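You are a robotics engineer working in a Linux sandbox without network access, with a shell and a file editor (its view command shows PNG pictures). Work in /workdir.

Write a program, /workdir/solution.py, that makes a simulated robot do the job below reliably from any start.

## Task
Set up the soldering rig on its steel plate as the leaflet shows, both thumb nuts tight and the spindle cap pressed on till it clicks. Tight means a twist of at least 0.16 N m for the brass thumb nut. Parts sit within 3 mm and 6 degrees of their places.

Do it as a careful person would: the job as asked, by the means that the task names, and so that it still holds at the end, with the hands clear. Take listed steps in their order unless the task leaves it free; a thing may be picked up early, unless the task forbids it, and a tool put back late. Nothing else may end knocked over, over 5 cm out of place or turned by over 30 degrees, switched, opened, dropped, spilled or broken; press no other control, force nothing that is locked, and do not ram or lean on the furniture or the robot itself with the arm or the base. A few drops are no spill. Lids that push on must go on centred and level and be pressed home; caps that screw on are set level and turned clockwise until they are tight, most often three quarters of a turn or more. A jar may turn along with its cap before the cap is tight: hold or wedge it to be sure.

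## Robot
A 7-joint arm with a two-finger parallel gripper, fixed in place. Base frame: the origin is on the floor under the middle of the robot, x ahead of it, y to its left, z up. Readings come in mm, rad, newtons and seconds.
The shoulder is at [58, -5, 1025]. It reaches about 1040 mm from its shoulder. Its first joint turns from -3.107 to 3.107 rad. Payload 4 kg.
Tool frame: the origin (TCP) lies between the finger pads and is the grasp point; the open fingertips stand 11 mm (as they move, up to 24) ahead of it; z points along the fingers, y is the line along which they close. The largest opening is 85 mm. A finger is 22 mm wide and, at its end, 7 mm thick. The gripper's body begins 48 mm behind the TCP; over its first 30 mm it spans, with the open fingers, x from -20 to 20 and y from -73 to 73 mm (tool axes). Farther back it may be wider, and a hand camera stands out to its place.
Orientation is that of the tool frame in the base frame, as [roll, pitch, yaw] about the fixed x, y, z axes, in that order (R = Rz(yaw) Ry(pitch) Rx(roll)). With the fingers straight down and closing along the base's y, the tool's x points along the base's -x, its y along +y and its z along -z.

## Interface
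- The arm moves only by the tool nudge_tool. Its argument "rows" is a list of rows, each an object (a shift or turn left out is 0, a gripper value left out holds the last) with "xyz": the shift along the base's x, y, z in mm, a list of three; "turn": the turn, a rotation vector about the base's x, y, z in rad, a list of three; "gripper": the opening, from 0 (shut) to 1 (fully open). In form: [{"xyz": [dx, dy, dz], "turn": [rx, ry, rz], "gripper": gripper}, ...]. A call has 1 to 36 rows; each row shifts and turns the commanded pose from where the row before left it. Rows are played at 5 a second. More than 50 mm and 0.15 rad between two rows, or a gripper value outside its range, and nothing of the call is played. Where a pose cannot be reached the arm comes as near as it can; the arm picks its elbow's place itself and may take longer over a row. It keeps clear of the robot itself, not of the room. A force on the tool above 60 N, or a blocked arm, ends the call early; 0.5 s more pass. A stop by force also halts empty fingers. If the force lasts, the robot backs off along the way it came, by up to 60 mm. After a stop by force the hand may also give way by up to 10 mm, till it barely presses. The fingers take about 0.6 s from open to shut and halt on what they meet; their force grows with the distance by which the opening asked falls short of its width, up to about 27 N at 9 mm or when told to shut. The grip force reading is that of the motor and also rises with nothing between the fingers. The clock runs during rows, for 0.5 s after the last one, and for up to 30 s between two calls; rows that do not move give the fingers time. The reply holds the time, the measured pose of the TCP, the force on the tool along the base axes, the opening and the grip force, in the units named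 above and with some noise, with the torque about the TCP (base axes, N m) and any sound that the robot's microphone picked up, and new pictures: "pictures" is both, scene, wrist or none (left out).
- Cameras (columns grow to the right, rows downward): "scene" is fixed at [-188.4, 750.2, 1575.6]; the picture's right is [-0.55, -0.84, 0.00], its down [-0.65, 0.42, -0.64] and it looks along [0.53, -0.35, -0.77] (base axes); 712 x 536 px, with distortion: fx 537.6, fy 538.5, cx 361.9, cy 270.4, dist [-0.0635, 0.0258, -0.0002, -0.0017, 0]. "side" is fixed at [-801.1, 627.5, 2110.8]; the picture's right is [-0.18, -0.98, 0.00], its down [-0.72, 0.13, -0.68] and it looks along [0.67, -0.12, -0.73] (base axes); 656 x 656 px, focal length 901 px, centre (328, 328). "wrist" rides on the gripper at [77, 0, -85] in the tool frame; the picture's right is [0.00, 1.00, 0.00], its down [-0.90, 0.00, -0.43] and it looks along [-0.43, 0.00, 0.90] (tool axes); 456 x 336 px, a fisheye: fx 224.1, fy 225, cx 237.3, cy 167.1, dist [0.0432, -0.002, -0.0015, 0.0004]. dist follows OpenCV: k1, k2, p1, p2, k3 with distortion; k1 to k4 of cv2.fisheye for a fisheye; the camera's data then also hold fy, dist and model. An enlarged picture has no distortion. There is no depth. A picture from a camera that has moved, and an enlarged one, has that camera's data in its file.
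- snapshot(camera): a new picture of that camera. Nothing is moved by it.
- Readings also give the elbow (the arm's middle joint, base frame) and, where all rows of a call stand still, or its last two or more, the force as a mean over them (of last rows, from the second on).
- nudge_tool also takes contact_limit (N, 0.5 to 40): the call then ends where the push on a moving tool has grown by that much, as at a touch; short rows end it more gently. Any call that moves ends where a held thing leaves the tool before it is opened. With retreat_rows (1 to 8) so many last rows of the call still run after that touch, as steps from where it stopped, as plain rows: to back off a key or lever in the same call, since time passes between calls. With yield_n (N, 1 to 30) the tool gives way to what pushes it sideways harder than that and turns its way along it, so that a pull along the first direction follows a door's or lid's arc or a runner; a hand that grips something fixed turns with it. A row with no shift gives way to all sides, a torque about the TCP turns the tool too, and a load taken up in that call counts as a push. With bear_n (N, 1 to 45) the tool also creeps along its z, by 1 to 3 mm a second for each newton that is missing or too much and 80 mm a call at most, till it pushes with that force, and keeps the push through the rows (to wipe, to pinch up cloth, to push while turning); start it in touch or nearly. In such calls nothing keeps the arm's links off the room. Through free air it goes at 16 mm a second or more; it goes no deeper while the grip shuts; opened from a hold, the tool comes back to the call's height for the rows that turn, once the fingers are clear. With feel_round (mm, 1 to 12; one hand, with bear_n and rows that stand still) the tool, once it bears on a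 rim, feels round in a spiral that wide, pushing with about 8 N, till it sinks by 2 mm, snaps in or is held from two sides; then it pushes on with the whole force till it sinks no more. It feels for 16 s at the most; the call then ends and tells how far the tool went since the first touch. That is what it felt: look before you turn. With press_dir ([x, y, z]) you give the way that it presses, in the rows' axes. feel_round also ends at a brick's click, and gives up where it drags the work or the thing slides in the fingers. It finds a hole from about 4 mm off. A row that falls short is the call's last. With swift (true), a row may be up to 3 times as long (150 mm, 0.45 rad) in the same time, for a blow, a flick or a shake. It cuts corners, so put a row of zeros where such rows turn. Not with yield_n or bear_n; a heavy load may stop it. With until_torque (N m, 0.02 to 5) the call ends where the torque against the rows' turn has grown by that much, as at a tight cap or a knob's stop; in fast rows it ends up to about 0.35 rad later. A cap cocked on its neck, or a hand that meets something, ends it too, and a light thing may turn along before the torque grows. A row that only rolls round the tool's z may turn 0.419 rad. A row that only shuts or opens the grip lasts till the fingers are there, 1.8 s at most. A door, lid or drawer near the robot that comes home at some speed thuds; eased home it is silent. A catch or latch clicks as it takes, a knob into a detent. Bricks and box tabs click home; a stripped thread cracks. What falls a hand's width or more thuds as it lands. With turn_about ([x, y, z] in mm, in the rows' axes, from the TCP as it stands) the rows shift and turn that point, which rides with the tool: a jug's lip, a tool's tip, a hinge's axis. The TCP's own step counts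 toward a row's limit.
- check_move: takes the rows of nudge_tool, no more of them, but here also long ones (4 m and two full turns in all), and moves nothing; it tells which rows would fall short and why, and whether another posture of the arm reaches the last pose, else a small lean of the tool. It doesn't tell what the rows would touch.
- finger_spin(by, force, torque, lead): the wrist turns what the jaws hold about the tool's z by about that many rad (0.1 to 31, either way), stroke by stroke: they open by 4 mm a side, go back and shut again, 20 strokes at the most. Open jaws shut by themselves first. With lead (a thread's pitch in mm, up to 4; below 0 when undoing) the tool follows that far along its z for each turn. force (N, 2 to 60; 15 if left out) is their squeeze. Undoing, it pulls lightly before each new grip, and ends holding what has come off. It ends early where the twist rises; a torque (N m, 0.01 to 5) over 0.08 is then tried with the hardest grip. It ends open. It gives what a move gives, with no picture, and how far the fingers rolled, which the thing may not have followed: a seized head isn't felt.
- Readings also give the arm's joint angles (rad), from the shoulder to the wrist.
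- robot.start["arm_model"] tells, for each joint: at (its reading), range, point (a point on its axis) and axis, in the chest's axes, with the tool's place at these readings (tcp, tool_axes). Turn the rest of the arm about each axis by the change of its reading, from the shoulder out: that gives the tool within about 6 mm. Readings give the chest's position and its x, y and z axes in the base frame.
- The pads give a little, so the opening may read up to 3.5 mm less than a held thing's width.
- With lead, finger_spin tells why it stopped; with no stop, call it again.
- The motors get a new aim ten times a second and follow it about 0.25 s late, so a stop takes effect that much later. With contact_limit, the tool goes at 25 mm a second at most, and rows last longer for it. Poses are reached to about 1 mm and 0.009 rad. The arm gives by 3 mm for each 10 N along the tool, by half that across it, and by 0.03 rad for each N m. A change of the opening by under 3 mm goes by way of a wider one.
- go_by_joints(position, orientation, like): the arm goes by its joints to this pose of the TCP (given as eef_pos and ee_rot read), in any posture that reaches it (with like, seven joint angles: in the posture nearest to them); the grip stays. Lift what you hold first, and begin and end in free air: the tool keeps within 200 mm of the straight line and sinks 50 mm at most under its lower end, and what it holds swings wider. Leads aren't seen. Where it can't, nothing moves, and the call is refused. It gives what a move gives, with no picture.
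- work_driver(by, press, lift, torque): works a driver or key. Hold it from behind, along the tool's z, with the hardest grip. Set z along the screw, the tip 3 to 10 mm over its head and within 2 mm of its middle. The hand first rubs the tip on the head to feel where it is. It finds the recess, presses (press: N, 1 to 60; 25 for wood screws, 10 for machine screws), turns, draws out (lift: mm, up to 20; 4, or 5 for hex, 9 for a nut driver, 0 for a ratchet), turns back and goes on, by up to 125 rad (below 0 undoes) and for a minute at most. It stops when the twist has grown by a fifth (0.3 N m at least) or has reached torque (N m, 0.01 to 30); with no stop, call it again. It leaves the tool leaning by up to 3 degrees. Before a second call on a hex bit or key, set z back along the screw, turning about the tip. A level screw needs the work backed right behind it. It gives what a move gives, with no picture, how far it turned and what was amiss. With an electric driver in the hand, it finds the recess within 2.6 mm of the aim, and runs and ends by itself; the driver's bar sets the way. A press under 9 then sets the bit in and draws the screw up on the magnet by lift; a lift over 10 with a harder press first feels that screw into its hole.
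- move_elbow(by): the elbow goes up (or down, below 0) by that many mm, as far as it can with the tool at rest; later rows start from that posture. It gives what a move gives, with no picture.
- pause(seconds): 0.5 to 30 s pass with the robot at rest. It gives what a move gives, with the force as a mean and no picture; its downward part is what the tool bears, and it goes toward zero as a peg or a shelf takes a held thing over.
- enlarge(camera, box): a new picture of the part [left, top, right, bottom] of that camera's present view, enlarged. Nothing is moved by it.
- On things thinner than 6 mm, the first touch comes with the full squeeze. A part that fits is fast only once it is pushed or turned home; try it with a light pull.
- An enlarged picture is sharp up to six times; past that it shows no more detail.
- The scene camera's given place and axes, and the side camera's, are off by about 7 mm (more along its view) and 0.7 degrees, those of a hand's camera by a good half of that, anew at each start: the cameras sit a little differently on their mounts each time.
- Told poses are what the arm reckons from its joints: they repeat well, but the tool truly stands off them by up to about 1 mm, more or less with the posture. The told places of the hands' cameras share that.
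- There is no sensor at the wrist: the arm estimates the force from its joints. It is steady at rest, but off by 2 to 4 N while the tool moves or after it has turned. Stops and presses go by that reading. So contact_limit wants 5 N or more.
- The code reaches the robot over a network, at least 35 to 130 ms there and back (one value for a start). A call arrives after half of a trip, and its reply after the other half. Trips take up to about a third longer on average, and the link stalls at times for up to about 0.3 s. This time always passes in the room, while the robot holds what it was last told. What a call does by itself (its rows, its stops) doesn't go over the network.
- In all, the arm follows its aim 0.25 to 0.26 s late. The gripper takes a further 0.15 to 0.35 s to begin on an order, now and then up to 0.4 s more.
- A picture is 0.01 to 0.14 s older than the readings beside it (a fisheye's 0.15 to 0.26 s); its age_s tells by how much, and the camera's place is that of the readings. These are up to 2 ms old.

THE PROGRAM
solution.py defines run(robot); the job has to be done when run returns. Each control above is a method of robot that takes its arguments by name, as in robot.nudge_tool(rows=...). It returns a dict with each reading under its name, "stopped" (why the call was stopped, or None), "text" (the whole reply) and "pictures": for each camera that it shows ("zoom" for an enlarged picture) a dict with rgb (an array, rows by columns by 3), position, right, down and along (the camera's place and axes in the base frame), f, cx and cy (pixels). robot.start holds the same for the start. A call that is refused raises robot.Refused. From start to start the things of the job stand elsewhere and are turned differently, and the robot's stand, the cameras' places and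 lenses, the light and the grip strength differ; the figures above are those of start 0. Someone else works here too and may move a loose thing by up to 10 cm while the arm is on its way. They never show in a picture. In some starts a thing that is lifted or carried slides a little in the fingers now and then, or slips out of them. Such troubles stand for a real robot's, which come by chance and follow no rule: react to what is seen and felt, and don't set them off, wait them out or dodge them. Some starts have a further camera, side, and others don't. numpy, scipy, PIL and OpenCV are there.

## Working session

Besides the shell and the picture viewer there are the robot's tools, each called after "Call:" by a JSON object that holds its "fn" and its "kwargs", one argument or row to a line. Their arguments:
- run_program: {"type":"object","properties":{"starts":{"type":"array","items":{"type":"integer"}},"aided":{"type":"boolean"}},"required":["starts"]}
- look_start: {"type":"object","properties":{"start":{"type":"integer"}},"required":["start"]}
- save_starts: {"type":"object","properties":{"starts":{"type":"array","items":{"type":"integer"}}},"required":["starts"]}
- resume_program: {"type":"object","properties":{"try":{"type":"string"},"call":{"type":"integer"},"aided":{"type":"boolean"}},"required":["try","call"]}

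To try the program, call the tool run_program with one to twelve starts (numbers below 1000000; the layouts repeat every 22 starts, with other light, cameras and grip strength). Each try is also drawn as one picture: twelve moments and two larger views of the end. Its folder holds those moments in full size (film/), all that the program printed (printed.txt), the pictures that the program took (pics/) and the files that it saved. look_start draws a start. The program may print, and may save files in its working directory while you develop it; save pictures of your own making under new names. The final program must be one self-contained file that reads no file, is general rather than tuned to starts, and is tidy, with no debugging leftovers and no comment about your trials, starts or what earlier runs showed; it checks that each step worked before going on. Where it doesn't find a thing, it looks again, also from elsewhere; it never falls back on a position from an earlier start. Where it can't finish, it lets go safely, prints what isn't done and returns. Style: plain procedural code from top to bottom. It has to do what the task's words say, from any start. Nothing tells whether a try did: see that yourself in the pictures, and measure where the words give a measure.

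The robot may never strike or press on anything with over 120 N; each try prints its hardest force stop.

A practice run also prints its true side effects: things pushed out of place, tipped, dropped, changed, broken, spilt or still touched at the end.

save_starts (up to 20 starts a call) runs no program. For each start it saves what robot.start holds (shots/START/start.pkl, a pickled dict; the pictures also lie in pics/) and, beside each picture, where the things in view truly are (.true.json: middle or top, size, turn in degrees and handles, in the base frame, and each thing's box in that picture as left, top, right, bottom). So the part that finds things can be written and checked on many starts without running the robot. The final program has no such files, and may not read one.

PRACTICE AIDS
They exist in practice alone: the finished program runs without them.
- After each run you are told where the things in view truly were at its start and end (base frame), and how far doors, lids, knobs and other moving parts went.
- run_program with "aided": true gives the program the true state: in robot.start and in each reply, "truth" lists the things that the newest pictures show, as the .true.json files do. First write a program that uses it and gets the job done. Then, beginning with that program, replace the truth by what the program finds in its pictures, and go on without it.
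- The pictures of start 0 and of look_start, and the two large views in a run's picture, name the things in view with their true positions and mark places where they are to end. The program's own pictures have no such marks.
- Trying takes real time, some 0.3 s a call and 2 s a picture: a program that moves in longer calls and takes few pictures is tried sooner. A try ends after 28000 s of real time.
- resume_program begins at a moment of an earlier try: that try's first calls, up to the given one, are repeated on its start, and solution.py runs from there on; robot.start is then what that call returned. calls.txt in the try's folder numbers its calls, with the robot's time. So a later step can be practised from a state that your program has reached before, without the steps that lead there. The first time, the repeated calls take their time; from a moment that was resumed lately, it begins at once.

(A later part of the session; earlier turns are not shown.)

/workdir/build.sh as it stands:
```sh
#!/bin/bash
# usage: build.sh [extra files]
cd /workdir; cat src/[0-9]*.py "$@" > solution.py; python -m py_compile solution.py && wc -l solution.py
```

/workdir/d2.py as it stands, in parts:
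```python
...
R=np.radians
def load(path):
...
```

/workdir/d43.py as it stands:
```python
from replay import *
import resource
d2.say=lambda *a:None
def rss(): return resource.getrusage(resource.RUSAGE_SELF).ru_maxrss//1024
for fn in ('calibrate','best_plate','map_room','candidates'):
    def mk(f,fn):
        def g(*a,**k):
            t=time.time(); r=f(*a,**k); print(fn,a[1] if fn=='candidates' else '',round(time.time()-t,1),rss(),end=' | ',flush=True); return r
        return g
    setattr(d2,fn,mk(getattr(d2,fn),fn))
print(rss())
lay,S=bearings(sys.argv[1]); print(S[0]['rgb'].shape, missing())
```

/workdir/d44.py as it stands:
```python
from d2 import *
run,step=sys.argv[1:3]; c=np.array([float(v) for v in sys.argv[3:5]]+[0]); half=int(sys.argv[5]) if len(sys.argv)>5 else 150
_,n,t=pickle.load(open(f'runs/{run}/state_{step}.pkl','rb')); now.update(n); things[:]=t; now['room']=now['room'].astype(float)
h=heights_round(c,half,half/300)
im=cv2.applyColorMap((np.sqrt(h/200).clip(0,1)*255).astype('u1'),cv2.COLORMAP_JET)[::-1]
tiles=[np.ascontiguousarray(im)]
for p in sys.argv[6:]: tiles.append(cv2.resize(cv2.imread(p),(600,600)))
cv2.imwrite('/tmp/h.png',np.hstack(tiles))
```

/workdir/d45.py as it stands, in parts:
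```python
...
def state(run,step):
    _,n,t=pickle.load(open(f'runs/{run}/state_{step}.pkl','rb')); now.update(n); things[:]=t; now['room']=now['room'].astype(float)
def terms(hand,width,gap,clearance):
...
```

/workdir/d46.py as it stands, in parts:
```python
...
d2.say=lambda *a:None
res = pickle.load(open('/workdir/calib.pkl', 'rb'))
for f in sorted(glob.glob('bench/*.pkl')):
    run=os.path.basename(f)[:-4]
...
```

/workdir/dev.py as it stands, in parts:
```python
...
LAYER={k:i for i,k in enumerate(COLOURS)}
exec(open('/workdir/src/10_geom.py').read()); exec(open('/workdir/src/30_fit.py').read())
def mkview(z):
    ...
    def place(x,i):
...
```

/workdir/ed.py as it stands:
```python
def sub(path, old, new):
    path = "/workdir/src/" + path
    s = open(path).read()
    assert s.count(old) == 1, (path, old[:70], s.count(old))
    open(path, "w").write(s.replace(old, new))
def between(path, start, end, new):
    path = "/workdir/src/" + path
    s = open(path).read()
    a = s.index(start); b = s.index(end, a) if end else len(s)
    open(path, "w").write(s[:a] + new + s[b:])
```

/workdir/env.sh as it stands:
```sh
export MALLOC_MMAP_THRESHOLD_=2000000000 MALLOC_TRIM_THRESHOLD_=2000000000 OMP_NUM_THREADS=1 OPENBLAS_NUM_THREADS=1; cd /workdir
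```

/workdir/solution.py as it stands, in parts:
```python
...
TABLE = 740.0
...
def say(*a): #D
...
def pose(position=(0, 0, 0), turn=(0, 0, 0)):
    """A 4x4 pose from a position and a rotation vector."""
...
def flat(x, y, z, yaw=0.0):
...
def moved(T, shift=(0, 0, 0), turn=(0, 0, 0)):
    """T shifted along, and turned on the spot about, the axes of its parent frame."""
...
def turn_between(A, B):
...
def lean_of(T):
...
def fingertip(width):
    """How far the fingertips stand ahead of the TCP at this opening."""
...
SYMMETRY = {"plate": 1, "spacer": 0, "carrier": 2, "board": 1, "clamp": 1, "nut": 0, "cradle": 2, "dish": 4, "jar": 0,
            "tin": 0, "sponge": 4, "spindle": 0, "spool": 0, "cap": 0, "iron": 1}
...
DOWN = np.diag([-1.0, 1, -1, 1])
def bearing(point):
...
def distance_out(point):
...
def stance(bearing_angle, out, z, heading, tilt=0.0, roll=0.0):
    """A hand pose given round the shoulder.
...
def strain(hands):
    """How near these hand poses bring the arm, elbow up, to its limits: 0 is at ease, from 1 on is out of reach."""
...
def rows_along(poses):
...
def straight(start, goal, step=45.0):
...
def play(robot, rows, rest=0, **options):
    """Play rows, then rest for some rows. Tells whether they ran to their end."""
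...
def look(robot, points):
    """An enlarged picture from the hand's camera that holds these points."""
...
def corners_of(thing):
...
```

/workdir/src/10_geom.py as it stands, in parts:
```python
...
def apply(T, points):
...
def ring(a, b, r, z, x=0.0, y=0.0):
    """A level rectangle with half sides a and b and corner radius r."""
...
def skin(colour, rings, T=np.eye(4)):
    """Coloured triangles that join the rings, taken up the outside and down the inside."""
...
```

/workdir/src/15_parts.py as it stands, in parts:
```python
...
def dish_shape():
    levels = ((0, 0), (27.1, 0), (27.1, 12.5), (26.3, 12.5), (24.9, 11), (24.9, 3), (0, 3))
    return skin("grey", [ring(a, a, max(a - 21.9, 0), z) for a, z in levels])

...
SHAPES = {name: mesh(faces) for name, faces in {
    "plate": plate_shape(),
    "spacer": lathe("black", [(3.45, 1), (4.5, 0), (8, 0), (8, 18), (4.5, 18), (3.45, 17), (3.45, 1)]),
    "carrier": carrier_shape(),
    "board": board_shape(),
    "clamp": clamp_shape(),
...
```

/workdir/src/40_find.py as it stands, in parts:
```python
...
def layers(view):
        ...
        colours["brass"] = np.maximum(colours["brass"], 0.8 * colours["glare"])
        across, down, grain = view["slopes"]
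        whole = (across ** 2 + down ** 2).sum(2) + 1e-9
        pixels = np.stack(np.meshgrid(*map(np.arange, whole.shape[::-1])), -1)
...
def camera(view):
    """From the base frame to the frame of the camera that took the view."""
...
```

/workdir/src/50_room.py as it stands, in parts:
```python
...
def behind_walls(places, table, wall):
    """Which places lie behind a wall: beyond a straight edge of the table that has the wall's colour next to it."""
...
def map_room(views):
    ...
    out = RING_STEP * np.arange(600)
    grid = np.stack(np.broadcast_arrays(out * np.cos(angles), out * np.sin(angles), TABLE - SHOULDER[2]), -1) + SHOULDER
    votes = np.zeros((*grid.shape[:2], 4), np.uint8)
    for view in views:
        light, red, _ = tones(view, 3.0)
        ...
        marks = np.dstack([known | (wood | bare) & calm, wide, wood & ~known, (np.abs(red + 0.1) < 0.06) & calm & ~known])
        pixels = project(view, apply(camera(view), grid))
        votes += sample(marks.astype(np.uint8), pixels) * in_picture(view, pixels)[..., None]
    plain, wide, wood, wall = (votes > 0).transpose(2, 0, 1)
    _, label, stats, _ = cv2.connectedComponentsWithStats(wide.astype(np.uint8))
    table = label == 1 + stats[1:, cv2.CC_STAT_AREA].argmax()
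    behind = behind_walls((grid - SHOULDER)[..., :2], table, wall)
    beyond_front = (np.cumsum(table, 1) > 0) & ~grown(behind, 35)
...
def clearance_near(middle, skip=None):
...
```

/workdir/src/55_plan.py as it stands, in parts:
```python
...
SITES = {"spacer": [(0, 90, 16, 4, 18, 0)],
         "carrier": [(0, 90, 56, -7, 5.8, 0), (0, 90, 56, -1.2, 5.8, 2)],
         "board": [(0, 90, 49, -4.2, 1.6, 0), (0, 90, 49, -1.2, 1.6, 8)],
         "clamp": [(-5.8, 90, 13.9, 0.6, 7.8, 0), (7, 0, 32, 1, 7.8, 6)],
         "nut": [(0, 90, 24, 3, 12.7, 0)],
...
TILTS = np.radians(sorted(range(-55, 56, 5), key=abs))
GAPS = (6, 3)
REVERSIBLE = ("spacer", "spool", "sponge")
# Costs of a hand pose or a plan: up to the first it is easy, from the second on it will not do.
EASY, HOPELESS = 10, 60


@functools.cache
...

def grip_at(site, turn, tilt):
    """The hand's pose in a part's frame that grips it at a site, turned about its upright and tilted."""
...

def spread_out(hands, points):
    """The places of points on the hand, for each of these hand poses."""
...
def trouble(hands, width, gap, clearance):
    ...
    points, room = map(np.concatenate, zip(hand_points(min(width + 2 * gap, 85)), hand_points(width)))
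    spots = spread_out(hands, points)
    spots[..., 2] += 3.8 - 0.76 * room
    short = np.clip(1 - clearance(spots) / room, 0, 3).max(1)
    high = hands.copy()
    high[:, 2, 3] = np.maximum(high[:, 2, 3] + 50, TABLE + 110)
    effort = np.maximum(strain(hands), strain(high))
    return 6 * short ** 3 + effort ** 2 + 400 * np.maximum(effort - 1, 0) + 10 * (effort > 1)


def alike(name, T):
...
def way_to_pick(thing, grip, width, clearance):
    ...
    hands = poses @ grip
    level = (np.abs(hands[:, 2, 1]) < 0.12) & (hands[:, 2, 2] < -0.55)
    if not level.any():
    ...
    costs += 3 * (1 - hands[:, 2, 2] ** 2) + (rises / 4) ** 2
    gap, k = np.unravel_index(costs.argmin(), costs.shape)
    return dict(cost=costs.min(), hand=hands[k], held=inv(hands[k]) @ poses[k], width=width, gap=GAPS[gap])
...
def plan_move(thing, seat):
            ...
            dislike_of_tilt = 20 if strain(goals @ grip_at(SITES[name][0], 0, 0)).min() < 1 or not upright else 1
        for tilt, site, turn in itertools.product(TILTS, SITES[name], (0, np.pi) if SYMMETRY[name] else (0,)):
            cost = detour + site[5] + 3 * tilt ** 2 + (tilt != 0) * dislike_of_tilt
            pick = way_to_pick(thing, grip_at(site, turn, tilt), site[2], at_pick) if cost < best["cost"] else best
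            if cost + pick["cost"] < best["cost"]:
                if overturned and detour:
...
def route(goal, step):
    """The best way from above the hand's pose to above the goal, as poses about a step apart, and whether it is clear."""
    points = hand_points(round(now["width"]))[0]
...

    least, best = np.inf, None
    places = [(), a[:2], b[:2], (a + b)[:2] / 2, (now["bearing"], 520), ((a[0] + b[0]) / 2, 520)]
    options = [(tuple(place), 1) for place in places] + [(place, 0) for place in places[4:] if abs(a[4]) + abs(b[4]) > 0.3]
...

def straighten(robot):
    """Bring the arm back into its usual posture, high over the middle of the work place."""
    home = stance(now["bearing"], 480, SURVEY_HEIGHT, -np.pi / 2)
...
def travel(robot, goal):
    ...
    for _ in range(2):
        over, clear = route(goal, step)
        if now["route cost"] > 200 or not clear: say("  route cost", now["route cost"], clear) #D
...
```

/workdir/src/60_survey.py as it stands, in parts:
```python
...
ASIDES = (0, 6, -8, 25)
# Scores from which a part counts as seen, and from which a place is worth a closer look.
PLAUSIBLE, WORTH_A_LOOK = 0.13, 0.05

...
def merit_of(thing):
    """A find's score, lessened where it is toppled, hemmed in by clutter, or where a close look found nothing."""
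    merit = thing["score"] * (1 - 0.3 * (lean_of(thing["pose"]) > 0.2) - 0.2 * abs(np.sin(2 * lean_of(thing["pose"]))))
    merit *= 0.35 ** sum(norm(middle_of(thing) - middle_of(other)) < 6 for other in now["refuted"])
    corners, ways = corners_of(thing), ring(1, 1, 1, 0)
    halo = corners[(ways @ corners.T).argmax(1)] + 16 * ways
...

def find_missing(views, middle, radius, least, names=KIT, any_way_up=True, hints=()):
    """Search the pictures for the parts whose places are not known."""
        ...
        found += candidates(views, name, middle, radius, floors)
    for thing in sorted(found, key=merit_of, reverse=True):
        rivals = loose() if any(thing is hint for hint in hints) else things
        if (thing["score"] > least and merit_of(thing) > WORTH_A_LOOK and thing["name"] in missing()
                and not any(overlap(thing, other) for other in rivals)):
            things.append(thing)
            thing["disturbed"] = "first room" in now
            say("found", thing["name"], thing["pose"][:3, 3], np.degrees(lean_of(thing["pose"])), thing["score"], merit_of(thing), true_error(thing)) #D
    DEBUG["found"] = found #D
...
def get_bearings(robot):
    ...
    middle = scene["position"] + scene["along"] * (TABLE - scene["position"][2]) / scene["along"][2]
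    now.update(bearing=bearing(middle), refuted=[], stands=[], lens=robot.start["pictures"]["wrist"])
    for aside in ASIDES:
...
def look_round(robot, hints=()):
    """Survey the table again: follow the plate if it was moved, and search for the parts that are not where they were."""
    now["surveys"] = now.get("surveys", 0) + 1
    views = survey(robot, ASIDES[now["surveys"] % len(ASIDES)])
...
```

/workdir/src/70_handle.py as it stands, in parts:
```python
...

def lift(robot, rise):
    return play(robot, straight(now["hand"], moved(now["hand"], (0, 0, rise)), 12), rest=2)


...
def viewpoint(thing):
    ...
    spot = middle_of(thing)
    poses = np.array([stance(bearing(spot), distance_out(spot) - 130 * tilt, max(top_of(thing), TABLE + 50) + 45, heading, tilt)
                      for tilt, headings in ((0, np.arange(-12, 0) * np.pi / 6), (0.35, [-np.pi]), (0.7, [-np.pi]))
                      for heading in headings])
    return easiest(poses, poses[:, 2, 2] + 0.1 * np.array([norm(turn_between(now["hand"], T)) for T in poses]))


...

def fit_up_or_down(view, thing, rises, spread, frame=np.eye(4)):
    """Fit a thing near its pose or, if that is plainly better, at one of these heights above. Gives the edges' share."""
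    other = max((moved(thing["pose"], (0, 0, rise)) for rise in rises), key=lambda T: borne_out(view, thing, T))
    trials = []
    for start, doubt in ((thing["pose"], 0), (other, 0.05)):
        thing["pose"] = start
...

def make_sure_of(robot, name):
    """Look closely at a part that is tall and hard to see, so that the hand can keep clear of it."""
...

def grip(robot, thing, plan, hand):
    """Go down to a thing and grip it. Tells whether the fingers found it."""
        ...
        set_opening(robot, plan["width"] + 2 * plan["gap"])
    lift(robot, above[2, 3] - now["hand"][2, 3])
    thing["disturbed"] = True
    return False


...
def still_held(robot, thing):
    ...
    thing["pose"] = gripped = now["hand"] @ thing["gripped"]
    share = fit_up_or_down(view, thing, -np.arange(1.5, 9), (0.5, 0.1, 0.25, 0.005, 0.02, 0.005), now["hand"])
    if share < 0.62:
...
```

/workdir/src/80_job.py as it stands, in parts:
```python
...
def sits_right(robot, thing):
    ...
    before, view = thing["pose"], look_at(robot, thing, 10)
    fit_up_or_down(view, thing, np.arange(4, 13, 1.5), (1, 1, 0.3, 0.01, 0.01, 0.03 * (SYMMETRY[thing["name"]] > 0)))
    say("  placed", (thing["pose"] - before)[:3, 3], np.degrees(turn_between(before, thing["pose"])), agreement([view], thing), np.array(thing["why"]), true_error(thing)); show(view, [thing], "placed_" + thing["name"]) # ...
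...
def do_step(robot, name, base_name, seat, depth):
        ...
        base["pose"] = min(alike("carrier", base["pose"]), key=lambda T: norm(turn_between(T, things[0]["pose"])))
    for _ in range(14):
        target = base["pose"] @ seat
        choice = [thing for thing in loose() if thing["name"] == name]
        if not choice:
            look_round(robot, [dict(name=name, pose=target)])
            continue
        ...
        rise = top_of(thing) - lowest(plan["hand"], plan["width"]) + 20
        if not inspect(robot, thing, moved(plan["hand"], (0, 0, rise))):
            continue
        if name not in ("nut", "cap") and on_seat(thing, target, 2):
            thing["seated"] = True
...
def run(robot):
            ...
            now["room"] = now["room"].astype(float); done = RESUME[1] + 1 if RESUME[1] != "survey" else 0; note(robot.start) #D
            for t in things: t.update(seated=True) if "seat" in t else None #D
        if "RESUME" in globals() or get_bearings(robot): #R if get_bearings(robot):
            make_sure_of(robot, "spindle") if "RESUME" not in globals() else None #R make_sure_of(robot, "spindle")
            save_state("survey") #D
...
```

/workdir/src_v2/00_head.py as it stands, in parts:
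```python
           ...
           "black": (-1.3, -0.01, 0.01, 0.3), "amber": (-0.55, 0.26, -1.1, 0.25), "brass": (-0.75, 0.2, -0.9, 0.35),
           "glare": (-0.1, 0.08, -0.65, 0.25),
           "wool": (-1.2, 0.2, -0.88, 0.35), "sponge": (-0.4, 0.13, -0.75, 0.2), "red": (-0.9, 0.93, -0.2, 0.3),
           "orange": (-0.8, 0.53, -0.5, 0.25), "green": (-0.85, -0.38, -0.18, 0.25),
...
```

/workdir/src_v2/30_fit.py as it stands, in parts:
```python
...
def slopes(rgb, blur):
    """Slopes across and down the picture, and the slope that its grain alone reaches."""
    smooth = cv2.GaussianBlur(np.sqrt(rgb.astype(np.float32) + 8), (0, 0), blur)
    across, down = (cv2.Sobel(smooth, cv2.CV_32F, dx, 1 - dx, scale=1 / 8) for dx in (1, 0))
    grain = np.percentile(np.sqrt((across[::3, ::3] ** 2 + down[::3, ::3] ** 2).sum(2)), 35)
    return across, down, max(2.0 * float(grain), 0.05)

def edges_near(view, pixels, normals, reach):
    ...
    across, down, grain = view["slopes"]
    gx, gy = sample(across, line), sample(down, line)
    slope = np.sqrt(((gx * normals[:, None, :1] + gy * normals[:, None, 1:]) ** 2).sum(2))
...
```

```bash
. /workdir/env.sh; cat > /tmp/e.py <<'EOF'
from ed import *
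sub('00_head.py','''           "glare": (-0.1, 0.08, -0.65, 0.25),
''','''           "glare": (-0.1, 0.08, -0.65, 0.25), "pressed": (-0.27, -0.035, 0.01, 0.27),
''')
sub('15_parts.py','''    return skin("grey", [ring(a, a, max(a - 21.9, 0), z)''','''    return skin("pressed", [ring(a, a, max(a - 21.9, 0), z)''')
EOF
PYTHONPATH=/workdir python /tmp/e.py; cat > d47.py <<'EOF'
from d2 import *
import d2
res = pickle.load(open('/workdir/calib.pkl', 'rb'))
rows={}; tiles=[]
for f in sorted(glob.glob('bench/*.pkl')):
    run=os.path.basename(f)[:-4]
    n,t,found,S=pickle.load(open(f,'rb')); now.clear(); now.update(n); things[:]=t
    P=res[int(run.split('start')[-1])%22][1]
    for nm,T in P:
        if nm=='plate': continue
        c=[g for g in found if g['name']==nm and norm((g['pose']-T)[:3,3])<6]
        g=max(c,key=lambda g:g['score']) if c else dict(score=0,why=(0,0))
        rows.setdefault(nm,[]).append((g['score'],run,g['why']))
        if g['score']<0.135 and nm in('tin','cradle','spindle','nut','iron','jar'):
            best=max(S,key=lambda v:-norm(project(v,apply(camera(v),T[:3,3]))-228))
            p=project(best,apply(camera(best),T[:3,3]+[0,0,10]))
            im=np.ascontiguousarray(best['rgb'][...,::-1]); 
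            _,px,_,w=edge_points(best,SHAPES[nm],camera(best)@g.get('pose',T),120)
            im=cv2.resize(im,None,fx=2,fy=2,interpolation=cv2.INTER_CUBIC)
            for q in px: cv2.circle(im,tuple(int(v) for v in q*2+.5),1,(255,0,255),-1)
            im=cv2.getRectSubPix(im,(300,300),tuple(map(float,2*p))); cv2.putText(im,f"{run} {nm} {g['score']:.2f}",(3,15),0,.5,(0,0,255),1); tiles.append(im)
for nm,L in rows.items():
    L.sort(); print(nm,f"med {L[len(L)//2][0]:.2f}",' | '.join(f"{s:.2f} {r} {np.array(w)}" for s,r,w in L[:3]))
tiles+= [np.zeros((300,300,3),'u1')]*(-len(tiles)%4)
cv2.imwrite('/tmp/h.png',np.vstack([np.hstack(tiles[i:i+4]) for i in range(0,len(tiles),4)]))
EOF
python d47.py
```

```text
carrier med 0.25 0.19 022_start28 [0.46 0.76] | 0.20 4 [0.49 0.74] | 0.22 021_start30 [0.49 0.83]
board med 0.48 0.37 022_start28 [0.69 0.6 ] | 0.41 2 [0.76 0.51] | 0.42 021_start30 [0.76 0.51]
spacer med 0.41 0.28 022_start25 [0.78 0.22] | 0.30 2 [0.73 0.31] | 0.32 3 [0.78 0.26]
clamp med 0.32 0.23 2 [0.56 0.52] | 0.24 2 [0.59 0.48] | 0.25 021_start30 [0.56 0.63]
spindle med 0.31 0.07 024_start56 [0.27 0.89] | 0.16 024_start23 [0.41 0.91] | 0.26 021_start29 [0.54 0.78]
spool med 0.42 0.38 021_start27 [0.75 0.46] | 0.39 022_start25 [0.74 0.49] | 0.39 3 [0.75 0.47]
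dish med 0.20 0.11 2 [0.4  0.44] | 0.13 022_start25 [0.43 0.47] | 0.14 022_start28 [0.42 0.63]
sponge med 0.53 0.45 022_start28 [0.74 0.7 ] | 0.45 024_start56 [0.73 0.72] | 0.46 022_start25 [0.74 0.7 ]
tin med 0.17 0.13 022_start28 [0.43 0.47] | 0.13 024_start56 [0.43 0.49] | 0.13 2 [0.48 0.35]
jar med 0.27 0.18 022_start28 [0.49 0.53] | 0.20 021_start30 [0.51 0.58] | 0.21 2 [0.54 0.5 ]
cradle med 0.25 0.13 022_start28 [0.39 0.68] | 0.15 022_start33 [0.42 0.73] | 0.20 2 [0.5  0.67]
iron med 0.23 0.17 2 [0.5  0.46] | 0.18 0 [0.49 0.61] | 0.19 022_start33 [0.52 0.48]
nut med 0.43 0.28 021_start29 [0.63 0.52] | 0.33 2 [0.65 0.62] | 0.37 024_start51 [0.72 0.53]
```

View /tmp/h.png

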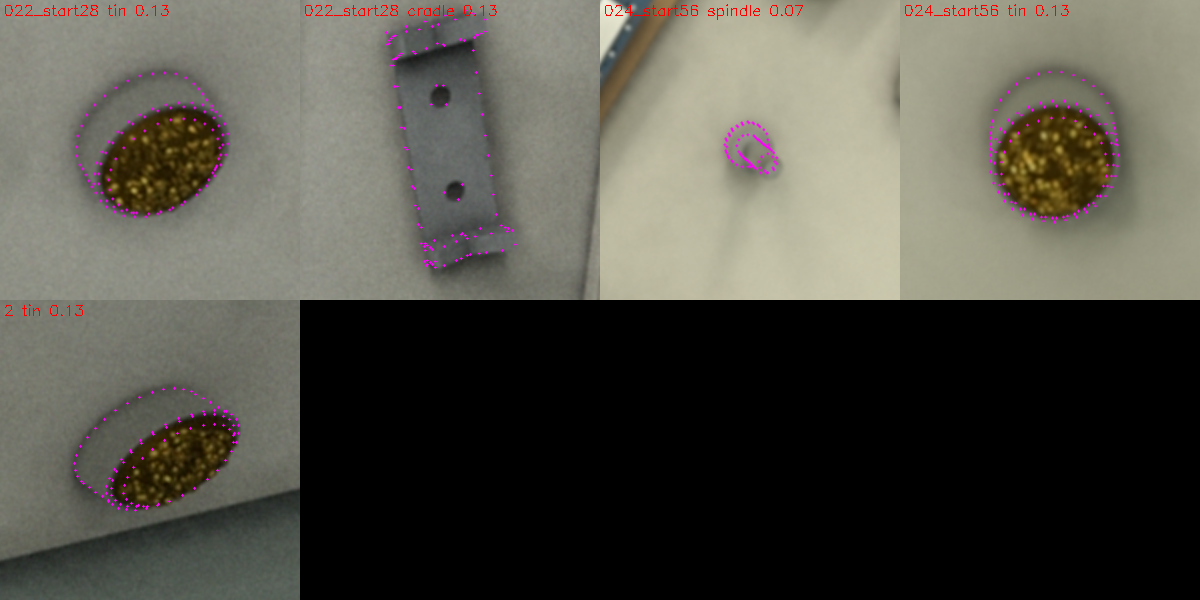

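```bash
. /workdir/env.sh; cat > /tmp/e.py <<'EOF'
from ed import *
# survey
sub('60_survey.py','''# Scores from which a part counts as seen, and from which a place is worth a closer look.
PLAUSIBLE, WORTH_A_LOOK = 0.13, 0.05''','''# Scores from which a place is worth a closer look, from which a part counts as seen, and from which it is beyond doubt.
WORTH_A_LOOK, PLAUSIBLE, SURE = 0.05, 0.11, 0.2''')
sub('60_survey.py','''"""A find's score, lessened where it is toppled, hemmed in by clutter, or where a close look found nothing."""''','''"""A find's score, lessened where it is toppled or hemmed in by clutter."""''')
sub('60_survey.py','''    merit *= 0.35 ** sum(norm(middle_of(thing) - middle_of(other)) < 6 for other in now["refuted"])
''','')
sub('60_survey.py','''def find_missing(''','''def doubts_about(thing):
    """How often a close look found nothing at a thing's place."""
    return sum(norm(middle_of(thing) - middle_of(other)) < 8 for other in now["refuted"])


def find_missing(''')
sub('60_survey.py','''sorted(found, key=merit_of, reverse=True):
        rivals = loose() if any(thing is hint for hint in hints) else things
        if (thing["score"] > least and merit_of(thing) > WORTH_A_LOOK and thing["name"] in missing()
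                and not any(overlap(thing, other) for other in rivals)):
''','''sorted(found, key=lambda thing: -merit_of(thing) * 0.3 ** doubts_about(thing)):
        rivals = loose() if any(thing is hint for hint in hints) else things
        if (thing["name"] in missing() and thing["score"] > least and doubts_about(thing) < 3
                and merit_of(thing) > WORTH_A_LOOK and not any(overlap(thing, other) for other in rivals)):
''')
sub('60_survey.py','''            thing["disturbed"] = "first room" in now
''','''            thing.update(disturbed="first room" in now, blocked=[])
''')
# handle
between('70_handle.py','def make_sure_of(','def grip(','''def take_stock(robot):
    """Look closely at the doubtful finds, and again for what is missing, so that the hand knows what to keep clear of."""
    for _ in range(16):
        doubtful = [thing for thing in loose() if merit_of(thing) < SURE and "checked" not in thing]
        if doubtful:
            doubtful[0]["checked"] = True
            hover = viewpoint(doubtful[0])
            say("check", doubtful[0]["name"], doubtful[0]["pose"][:3, 3], merit_of(doubtful[0]), None if hover is None else hover[2, 3]) #D
            if hover is not None:
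                inspect(robot, doubtful[0], hover)
        elif missing() and now["surveys"] < 3:
            look_round(robot)
        else:
            return


''')
sub('70_handle.py','''    poses = np.array([stance(bearing(spot), distance_out(spot) - 130 * tilt, max(top_of(thing), TABLE + 50) + 45, heading, tilt)
                      for tilt, headings in ((0, np.arange(-12, 0) * np.pi / 6), (0.35, [-np.pi]), (0.7, [-np.pi]))
                      for heading in headings])
    return easiest(poses, poses[:, 2, 2] + 0.1 * np.array([norm(turn_between(now["hand"], T)) for T in poses]))
''','''    leans = [(heading, 0) for heading in np.arange(-12, 0) * np.pi / 6] + [(-np.pi, 0.35), (-np.pi, 0.7)]
    poses = np.array([stance(bearing(spot), distance_out(spot) - (85 + rise) * tilt,
                             max(top_of(thing), TABLE + 50) + rise, heading, tilt)
                      for rise in (45, 90, 150) for heading, tilt in leans])
    turns = np.array([norm(turn_between(now["hand"], T)) for T in poses])
    return easiest(poses, poses[:, 2, 2] + poses[:, 2, 3] / 20 + 0.1 * turns)
''')
sub('70_handle.py','''    lift(robot, above[2, 3] - now["hand"][2, 3])
    thing["disturbed"] = True
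''','''    lift(robot, above[2, 3] - now["hand"][2, 3])
    thing["disturbed"] = True
    thing["blocked"].append(hand)
''')
sub('70_handle.py','''def fit_up_or_down(view, thing, rises, spread, frame=np.eye(4)):
    """Fit a thing near its pose or, if that is plainly better, at one of these heights above. Gives the edges' share."""''','''def fit_up_or_down(view, thing, rises, margin, spread, frame=np.eye(4)):
    """Fit a thing near its pose or, if that is better by a margin, at one of these heights above. Gives the edges' share."""''')
sub('70_handle.py','(other, 0.05)):','(other, margin)):')
sub('70_handle.py','-np.arange(1.5, 9), (0.5,','-np.arange(1.5, 9), 0.05, (0.5,')
sub('80_job.py','np.arange(4, 13, 1.5), (1, 1, 0.3,','np.arange(4, 13, 1.5), 0.12, (1, 1, 0.3,')
sub('80_job.py','''make_sure_of(robot, "spindle") if "RESUME" not in globals() else None #R make_sure_of(robot, "spindle")''','''take_stock(robot) if "RESUME" not in globals() else None #R take_stock(robot)''')
sub('80_job.py','''            for t in things: t.update(seated=True) if "seat" in t else None #D
''','''            for t in things: t.setdefault("blocked", []) #D
            now.setdefault("surveys", 0) #D
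''')
sub('60_survey.py','now["surveys"] = now.get("surveys", 0) + 1','now["surveys"] += 1')
sub('60_survey.py','refuted=[], stands=[],','refuted=[], stands=[], surveys=0,')
# seat hints only once the part has been in the hand
sub('80_job.py','''    for _ in range(14):
        target''','''    lifted = False
    for _ in range(14):
        target''')
sub('80_job.py','look_round(robot, [dict(name=name, pose=target)])','look_round(robot, [dict(name=name, pose=target)] * lifted)')
sub('80_job.py','''        lift(robot, rise)
        if still_held''','''        lift(robot, rise)
        lifted = True
        if still_held''')
# planner
between('55_plan.py','def grip_at(','def spread_out(','''def grip_at(site, turn, tilt, roll=0.0):
    """The hand's pose in a part's frame that grips it at a site, turned about its upright and tilted.

    A hand that also leans to the side holds the part across its corners, with the lower fingertip at its foot.
    """
    x, way, width, tips, top, _ = site
    hand = pose(turn=(roll, 0, 0)) @ pose(turn=(0, tilt, 0)) @ DOWN
    pad = apply(hand, np.stack(np.meshgrid(np.arange(-11, 12), 0, fingertip(width) - np.arange(37)), -1).reshape(-1, 3))
    rise = (1 if roll else tips) - lowest(hand, width)
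    touching = pad[pad[:, 2] + rise < top]
    aside = -np.tan(roll) * (rise - (top + 1) / 2)
    return flat(x, 0, 0, np.radians(way - 90) + turn) @ moved(hand, (-touching[:, 0].mean(), aside, rise))


def rolls_at(site):
    """How the hand may lean to the side at a site: not at all, or so far that the higher fingertip still reaches it."""
    roll = min(np.arcsin(np.clip((site[4] - 5) / site[2], 0, 1)), 0.3)
    return (0, roll, -roll) if roll > 0.1 else (0,)


''')
between('55_plan.py','''    level = (np.abs(hands[:, 2, 1])''','''    gap, k = np.unravel''','''    usable = (np.abs(hands[:, 2, 1]) < 0.45) & (hands[:, 2, 2] < -0.55)
    if not usable.any():
        return dict(cost=np.inf)
    poses, hands, rises = poses[usable], hands[usable], 0
    slant = hands[:, 2, 1]
    if lean_of(thing["pose"]) > 0.05:
        floor = max(corners_of(thing)[:, 2].min(), TABLE)
        rises = np.maximum(floor + 1 - np.array([lowest(hand, width) for hand in hands]), 0)
        hands[:, :3, 3] += ([0, 0, 1] - slant[:, None] * hands[:, :3, 1]) * (rises / (1 - slant ** 2))[:, None]
    costs = np.array([trouble(pose((0, 0, 1.2)) @ hands, width, gap, clearance) + (gap < 6) * 0.4 for gap in GAPS])
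    costs += 3 * (1 - hands[:, 2, 2] ** 2) + 30 * slant ** 2 + (rises / 4) ** 2
    for other in thing["blocked"]:
        costs += 8 * ((hands[:, :3, :3] * other[:3, :3]).sum((1, 2)) > 1 + 2 * np.cos(0.2))
''')
sub('55_plan.py','''        for tilt, site, turn in itertools.product(TILTS, SITES[name], (0, np.pi) if SYMMETRY[name] else (0,)):
            cost = detour + site[5] + 3 * tilt ** 2 + (tilt != 0) * dislike_of_tilt
            pick = way_to_pick(thing, grip_at(site, turn, tilt), site[2], at_pick) if cost < best["cost"] else best
''','''        leaning = detour and SYMMETRY[name] and lean_of(thing["pose"]) < 0.05
        grips = [(site, turn, roll) for site in SITES[name] for turn in ((0, np.pi) if SYMMETRY[name] else (0,))
                 for roll in (rolls_at(site) if leaning else (0,))]
        for tilt, (site, turn, roll) in itertools.product(TILTS, grips):
            cost = detour + site[5] + 3 * tilt ** 2 + (tilt != 0) * dislike_of_tilt + 2 * (roll != 0)
            pick = way_to_pick(thing, grip_at(site, turn, tilt, roll), site[2], at_pick) if cost < best["cost"] else best
''')
sub('55_plan.py','''    least, best = np.inf, None
''','''    def headroom(hands):
        spots = spread_out(hands, points)
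        column, row = np.moveaxis(((spots[..., :2] - middle[:2] + 750) / 3).round().astype(int).clip(0, 499), -1, 0)
        return spots[..., 2] - TABLE - heights[row, column]

    least, best = np.inf, None
''')
sub('55_plan.py','''            spots = spread_out(hands, points)
            column, row = np.moveaxis(((spots[..., :2] - middle[:2] + 750) / 3).round().astype(int).clip(0, 499), -1, 0)
            room = spots[..., 2] - TABLE - heights[row, column]
            cost = rise + len(hands) + 20 * (room < 12).sum() + 3000 * max(strain(hands).max() - 1, 0)
            if cost < least:
                least, best, clear = cost, (min(a[2], b[2]) + rise, *option), room.min() > 3
    now["route cost"] = least #D
    return way(*best, step), clear
''','''            cost = rise + len(hands) + 20 * (headroom(hands) < 12).sum() + 3000 * max(strain(hands).max() - 1, 0)
            if cost < least:
                least, best = cost, (min(a[2], b[2]) + rise, *option)
    now["route cost"] = least #D
    return way(*best, step), headroom(way(*best, 15)).min() > 3, headroom(goal[None]).min() > 3
''')
sub('55_plan.py','''"""The best way from above the hand's pose to above the goal, as poses about a step apart, and whether it is clear."""''','''"""The best way from above the hand's pose to above the goal, as poses about a step apart.

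    Also tells whether that way, and the goal itself, are clear.
    """''')
between('55_plan.py','''        over, clear = route(goal, step)''','''        straighten(robot)
    return False''','''        over, way_clear, goal_clear = route(goal, step)
        if now["route cost"] > 200 or not way_clear or not goal_clear: say("  route cost", now["route cost"], way_clear, goal_clear) #D
        if over[0][2, 3] > now["hand"][2, 3] + 3 and not play(robot, straight(now["hand"], over[0], step)):
            return False
        if not play(robot, rows_along(over), **({} if way_clear else BY_FEEL)):
            return False
        if close_to(now["hand"], over[-1], 15, 0.12):
            play(robot, straight(now["hand"], goal, step), rest=2, **({} if goal_clear else BY_FEEL))
            return close_to(now["hand"], goal, 6, 0.05)
''')
sub('55_plan.py','''EASY, HOPELESS = 10, 60
''','''EASY, HOPELESS = 10, 60
BY_FEEL = dict(contact_limit=12)
''')
sub('80_job.py','''        if not inspect(robot, thing, moved(plan["hand"], (0, 0, rise))):
            continue
''','''        hover = moved(plan["hand"], (0, 0, rise))
        if not inspect(robot, thing, hover):
            thing["blocked"] += [hover] * (not close_to(now["hand"], hover, 6, 0.05))
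            continue
''')
EOF
PYTHONPATH=/workdir python /tmp/e.py; sed -i "s/things\[:\]=t; now\['room'\]/things[:]=t; [x.setdefault('blocked',[]) for x in t]; now['room']/" d45.py; ./build.sh; python d45.py 026_start59 11 sponge; python d45.py 026_start60 11 sponge; sed -n '/^def way_to_pick/,/^def free_spot/p' solution.py
```

```text
1802 solution.py
2.885491132736206 11.09759939969986 False 6 [-141.23   29.     16.25]
pick short 0.09 pt [-20.  62. -48.] at [380.89 796.69  67.74] strain 0.40 0.54
put short 0.00 pt [-9.   26.5  21.03] at [499.04 350.19  15.66] strain 0.00 0.00
2.7302167415618896 9.77909038687241 False 6 [-297.65  -14.53  -14.64]
pick short 0.00 pt [-9.   29.5  19.75] at [721.04 410.72   7.75] strain 0.09 0.33
put short 0.00 pt [-9.   26.5  21.03] at [ 538.77 -111.37    7.32] strain 0.00 0.00
def way_to_pick(thing, grip, width, clearance):
    """The best use of a grip on a thing as it lies: its cost, the hand's pose, the thing's pose in the hand."""
    poses = alike(thing["name"], thing["pose"])
    if thing["name"] in REVERSIBLE:
        poses = np.r_[poses, poses @ upside_down(thing["name"])]
    elif lean_of(thing["pose"]) > 2:
        grip = upside_down(thing["name"]) @ grip
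    hands = poses @ grip
    usable = (np.abs(hands[:, 2, 1]) < 0.45) & (hands[:, 2, 2] < -0.55)
    if not usable.any():
        return dict(cost=np.inf)
    poses, hands, rises = poses[usable], hands[usable], 0
    slant = hands[:, 2, 1]
    if lean_of(thing["pose"]) > 0.05:
        floor = max(corners_of(thing)[:, 2].min(), TABLE)
        rises = np.maximum(floor + 1 - np.array([lowest(hand, width) for hand in hands]), 0)
        hands[:, :3, 3] += ([0, 0, 1] - slant[:, None] * hands[:, :3, 1]) * (rises / (1 - slant ** 2))[:, None]
    costs = np.array([trouble(pose((0, 0, 1.2)) @ hands, width, gap, clearance) + (gap < 6) * 0.4 for gap in GAPS])
    costs += 3 * (1 - hands[:, 2, 2] ** 2) + 30 * slant ** 2 + (rises / 4) ** 2
    for other in thing["blocked"]:
        costs += 8 * ((hands[:, :3, :3] * other[:3, :3]).sum((1, 2)) > 1 + 2 * np.cos(0.2))
    gap, k = np.unravel_index(costs.argmin(), costs.shape)
    return dict(cost=costs.min(), hand=hands[k], held=inv(hands[k]) @ poses[k], width=width, gap=GAPS[gap])


def free_spot(thing):
```

```bash
. /workdir/env.sh; sed -i 's/thing.update(disturbed="first room" in now, blocked=\[\])/thing.update(disturbed="first room" in now, blocked=thing.get("blocked", []))/' src/60_survey.py; ./build.sh; for r in runs/0{1[2-9],2}*; do awk -v r=$(basename $r) '/ cost /&&!/route/{p=$2} /LOST/{l=1; print r, p, $0; next} l&&/found/{print "     ",$0; l=0}' $r/printed.txt | cut -c1-140; done; ls runs/026_start58/d013*; python - <<'EOF'
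import cv2,glob,numpy as np
a=cv2.imread(sorted(glob.glob('runs/026_start58/d013*pick*'))[0]); b=cv2.imread(sorted(glob.glob('runs/026_start58/film/*'))[-1])
cv2.imwrite('/tmp/h.png',np.hstack([cv2.resize(a,(536,536)),cv2.resize(b,(536*b.shape[1]//b.shape[0],536))]))
EOF
```

```text
1802 solution.py
021_start23 carrier [92]   LOST 0.0
      [117] found carrier [340.21 324.52 751.86] 0.0 0.24 TRUE d=[-1.2 -0.5 -1.4] tilt=0/0
021_start26 carrier [89]   LOST 0.0
      [114] found carrier [261.51 358.47 754.04] 0.0 0.33 TRUE d=[ 0.5 -0.5 -0.5] tilt=0/0
022_start24 carrier [107]   LOST 0.0
022_start25 sponge [359]   LOST 0.0
      [384] found sponge [ 92.2  504.27 749.25] 0.0 0.36 0.36 TRUE d=[0.8 0.7 2.5] tilt=6/0
022_start26 spacer [63]   LOST 0.0
      [88] found spacer [425.54 619.5  740.33] 0.0 0.47 0.47 TRUE d=[ 1.5 -1.5 -0.3] tilt=0/0
026_start58 carrier [100]   LOST 0.0
      [125] found carrier [321.9  318.81 750.57] 0.0 0.11 0.11 TRUE d=[ 1.1  0.2 -4.1] tilt=13/0
026_start61 nut [235]   LOST 0.0
      [260] found nut [360.74 501.83 747.86] 0.0 0.41 0.41 TRUE d=[ 1.3 -1.8 -0.2] tilt=0/0
runs/026_start58/d0131_pick_carrier.jpg
runs/026_start58/d0138_pick_carrier.jpg
```

View /tmp/h.png

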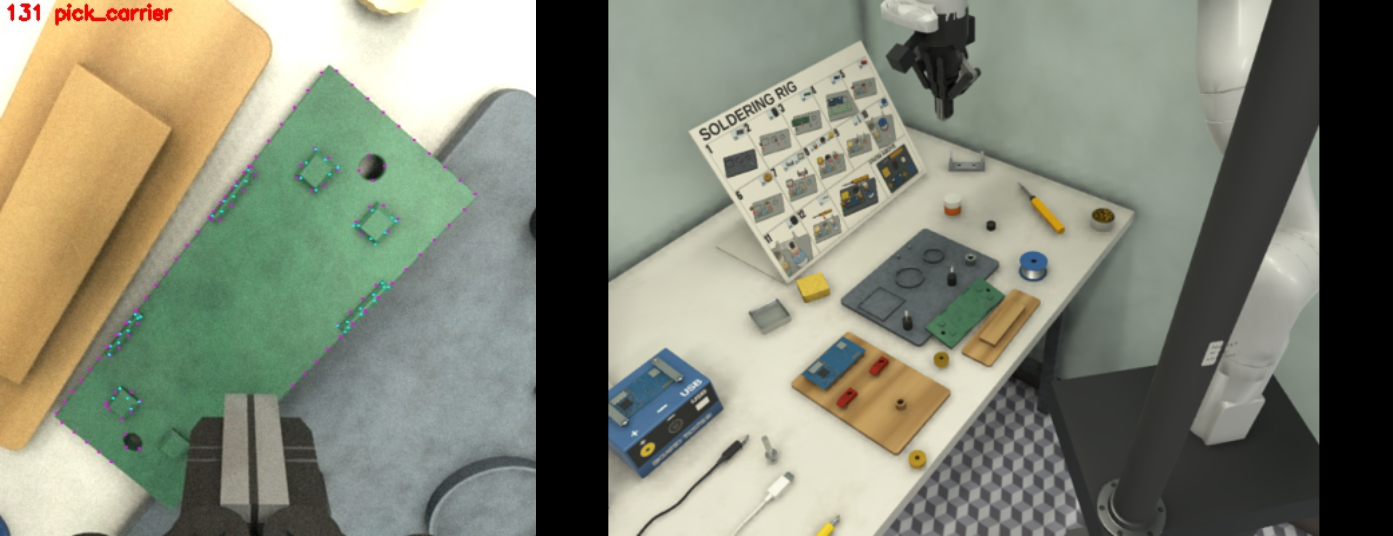

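```bash
. /workdir/env.sh; cat > /tmp/e.py <<'EOF'
from ed import *
sub('55_plan.py','''(0, 90, 56, -1.2, 5.8, 2)],''','''(0, 90, 56, -1.2, 5.8, 2), (35, 90, 56, -1.2, 5.8, 6)],''')
sub('55_plan.py','''(0, 90, 49, -1.2, 1.6, 8)],''','''(0, 90, 49, -1.2, 1.6, 8), (25, 90, 49, -1.2, 1.6, 11), (-25, 90, 49, -1.2, 1.6, 11)],''')
sub('55_plan.py','GAPS = (6, 3)\n','# How far each open finger may stand off a part, and how much less that is liked.\nGAPS = ((6, 0), (3, 0.4), (1.5, 3))\n')
sub('55_plan.py','''width, gap, clearance) + (gap < 6) * 0.4 for gap in GAPS])''','''width, gap, clearance) + dislike for gap, dislike in GAPS])''')
sub('55_plan.py','gap=GAPS[gap])','gap=GAPS[gap][0])')
EOF
PYTHONPATH=/workdir python /tmp/e.py; cat > d48.py <<'EOF'
from d45 import *
state('026_start58',1)
th=[t for t in loose() if t['name']=='carrier'][0]
th['pose']=flat(322.69,318.06,746.25,R(132))@pose(turn=(R(-12.5),0,0)); th['disturbed']=True
t=time.time(); p=plan_move(th,things[0]['pose']@STEPS[2][2]); print(time.time()-t,p['cost'],p['direct'],p['gap'],np.degrees(stance_of(p['hand'])[3:]), p['held'][:3,3])
print('pick',terms(p['hand'],p['width'],p['gap'],clearance_near(th['pose'][:3,3],th)))
print('put',terms(p['goal']@inv(p['held']),p['width'],3,clearance_near(p['goal'][:3,3],th)))
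EOF
python d48.py; python d44.py 026_start58 1 323 318 100
```

```text
2.572718858718872 166.59135840684743 True 6 [-102.44  -14.64   12.93] [ 3.53  0.   22.94]
pick short 3.00 pt [ -9.   -40.6   17.44] at [299.   282.36   7.34] strain 0.24 0.00
put short 0.00 pt [-9.   31.   19.04] at [378.73 388.32  36.61] strain 0.00 0.00
```

View /tmp/h.png

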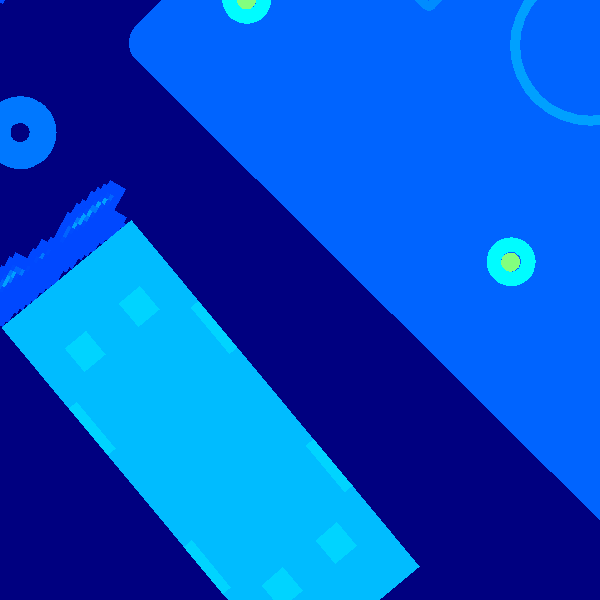

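Call:
{"fn": "run_program", "kwargs": {
  "starts": [58,59,60,56,62,63,49,52,53,47,50,55],
  "aided": true
}}

```text
start 58: the simulator could not run this start; take another

start 59: the simulator could not run this start; take another

start 60: the simulator could not run this start; take another

start 56: the simulator could not run this start; take another

start 62: the simulator could not run this start; take another

start 63: the simulator could not run this start; take another

start 49: the simulator could not run this start; take another

start 52: the simulator could not run this start; take another

start 53: the simulator could not run this start; take another

start 47: the simulator could not run this start; take another

start 50: the simulator could not run this start; take another

start 55: the simulator could not run this start; take another
```

```bash
. /workdir/env.sh; ls -d runs/027* 2>/dev/null | head -3; ls -la runs/027_start58 2>/dev/null | head; df -h /workdir /tmp | cat; du -sh runs; tail -5 /tmp/mem.log; free -m
```

```text
runs/027_start47
runs/027_start49
runs/027_start50
total 112
drwxr-xr-x  4 agent agent  4096 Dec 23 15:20 .
drwxr-xr-x 84 agent agent  4096 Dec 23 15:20 ..
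drwxr-xr-x  2 agent agent  4096 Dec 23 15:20 .link
drwxr-xr-x  2 agent agent  4096 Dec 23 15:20 pics
-rw-r--r--  1 agent agent    51 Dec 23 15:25 printed.txt
-rw-r--r--  1 agent agent 92748 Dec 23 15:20 solution.py
Filesystem      Size  Used Avail Use% Mounted on
/dev/vda        252G  5.8G   76G   8% /
/dev/vda        252G  5.8G   76G   8% /
3.8G	runs
15:23:20 3835 49 12.14 5.93 2.71 14/185 13627
15:24:20 3840 49 12.36 7.13 3.33 14/185 13636
15:25:21 3918 49 13.33 8.43 4.04 17/184 13645
15:26:24 3896 49 15.81 9.95 4.83 15/184 13656
15:35:32 3929 37 39.23 33.54 19.03 18/191 13758
               total        used        free      shared  buff/cache   available
Mem:            3984         360        3647          13         201        3624
Swap:              0           0           0
```

```bash
. /workdir/env.sh; pkill -f "seq 1 40"; pkill sleep; rm -rf runs/027_*; grep -n "slopes" src/*.py | cut -c1-140; cat > /tmp/e.py <<'EOF'
from ed import *
sub('30_fit.py','''    """Slopes across and down the picture, and the slope that its grain alone reaches."""''','''    """Slopes across and down the picture, as whole numbers, and the slope that its grain alone reaches."""''')
sub('30_fit.py','''scale=1 / 8) for dx in (1, 0))''','''scale=500) for dx in (1, 0))''')
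sub('30_fit.py','''    return across, down, max(2.0 * float(grain), 0.05)''','''    return across.astype(np.int16), down.astype(np.int16), max(2.0 * float(grain), 200)''')
sub('30_fit.py','''    gx, gy = sample(across, line), sample(down, line)''','''    gx, gy = (sample(slope, line).astype(float) for slope in (across, down))''')
sub('40_find.py','''        across, down, grain = view["slopes"]
''','''        across, down, grain = map(np.float32, view["slopes"])
''')
sub('50_room.py','''TABLE - SHOULDER[2]), -1) + SHOULDER
''','''TABLE - SHOULDER[2]), -1)
    grid = (grid + SHOULDER).astype(np.float32)
''')
sub('50_room.py','''        pixels = project(view, apply(camera(view), grid))
        votes += sample(marks.astype(np.uint8), pixels) * in_picture(view, pixels)[..., None]
''','''        for band, tally in zip(np.split(grid, 10), np.split(votes, 10)):
            pixels = project(view, apply(camera(view), band))
            tally += sample(marks.astype(np.uint8), pixels) * in_picture(view, pixels)[..., None]
''')
sub('50_room.py','behind_walls((grid - SHOULDER)[..., :2], table, wall)','behind_walls(grid[..., :2] - np.float32(SHOULDER[:2]), table, wall)')
EOF
PYTHONPATH=/workdir python /tmp/e.py; unset MALLOC_MMAP_THRESHOLD_ MALLOC_TRIM_THRESHOLD_; sed -i 's/^d2.say=lambda \*a:None/d2.say=lambda *a:print(a[1],round(a[4],2),end="; ") if a[0]=="found" else None/' d43.py; python -m cProfile -o /tmp/p.out d43.py 026_start56; python -c "
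import pstats; pstats.Stats('/tmp/p.out').sort_stats('tottime').print_stats(12)" | tail -18 | cut -c1-130
```

```text
src/25_look.py:7:                told=told, slopes=slopes(picture["rgb"], 1.0))
src/30_fit.py:58:def slopes(rgb, blur):
src/30_fit.py:70:    across, down, grain = view["slopes"]
src/40_find.py:25:        across, down, grain = view["slopes"]
88
calibrate  0.5 169 | candidates plate 27.8 305 | best_plate  27.8 305 | calibrate  1.6 305 | map_room  1.8 311 | candidates spacer 2.1 311 | candidates carrier 2.7 311 | candidates board 3.7 311 | candidates clamp 3.4 311 | candidates nut 2.2 311 | candidates cradle 6.5 311 | candidates dish 4.8 311 | candidates jar 3.5 311 | candidates tin 1.5 311 | candidates sponge 1.5 311 | candidates spindle 3.0 311 | candidates spool 1.9 311 | candidates cap 1.9 311 | candidates iron 8.4 311 | sponge 0.46; cap 0.45; nut 0.44; spool 0.43; board 0.41; spacer 0.37; clamp 0.32; clamp 0.3; iron 0.22; nut 0.22; dish 0.21; spacer 0.37; cradle 0.21; carrier 0.23; jar 0.27; tin 0.13; map_room  2.1 324 | candidates spindle 25.2 324 | candidates spindle 3.4 324 | spindle 0.1; map_room  2.1 324 | (456, 456, 3) []
   Ordered by: internal time
   List reduced from 2382 to 12 due to restriction <12>

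   ncalls  tottime  percall  cumtime  percall filename:lineno(function)
    49957   21.263    0.000   44.988    0.001 /workdir/src/30_fit.py:12(unhidden)
   877169   15.866    0.000   15.866    0.000 {method 'reduce' of 'numpy.ufunc' objects}
   329662   11.349    0.000   11.562    0.000 /workdir/src/10_geom.py:15(apply)
    66802    6.707    0.000   22.905    0.000 /workdir/src/40_find.py:55(read_off)
      616    5.946    0.010   65.354    0.106 /workdir/src/40_find.py:86(rough_scores)
    75226    5.623    0.000    5.623    0.000 {method 'nonzero' of 'numpy.ndarray' objects}
    27923    4.157    0.000   43.172    0.002 /workdir/src/30_fit.py:33(edge_points)
   109399    3.366    0.000    3.366    0.000 /workdir/src/30_fit.py:3(project)
    84943    3.172    0.000    3.172    0.000 {method 'take' of 'numpy.ndarray' objects}
   329488    2.436    0.000    2.436    0.000 /workdir/src/40_find.py:61(<genexpr>)
    61458    2.317    0.000    2.317    0.000 {Rodrigues}
```

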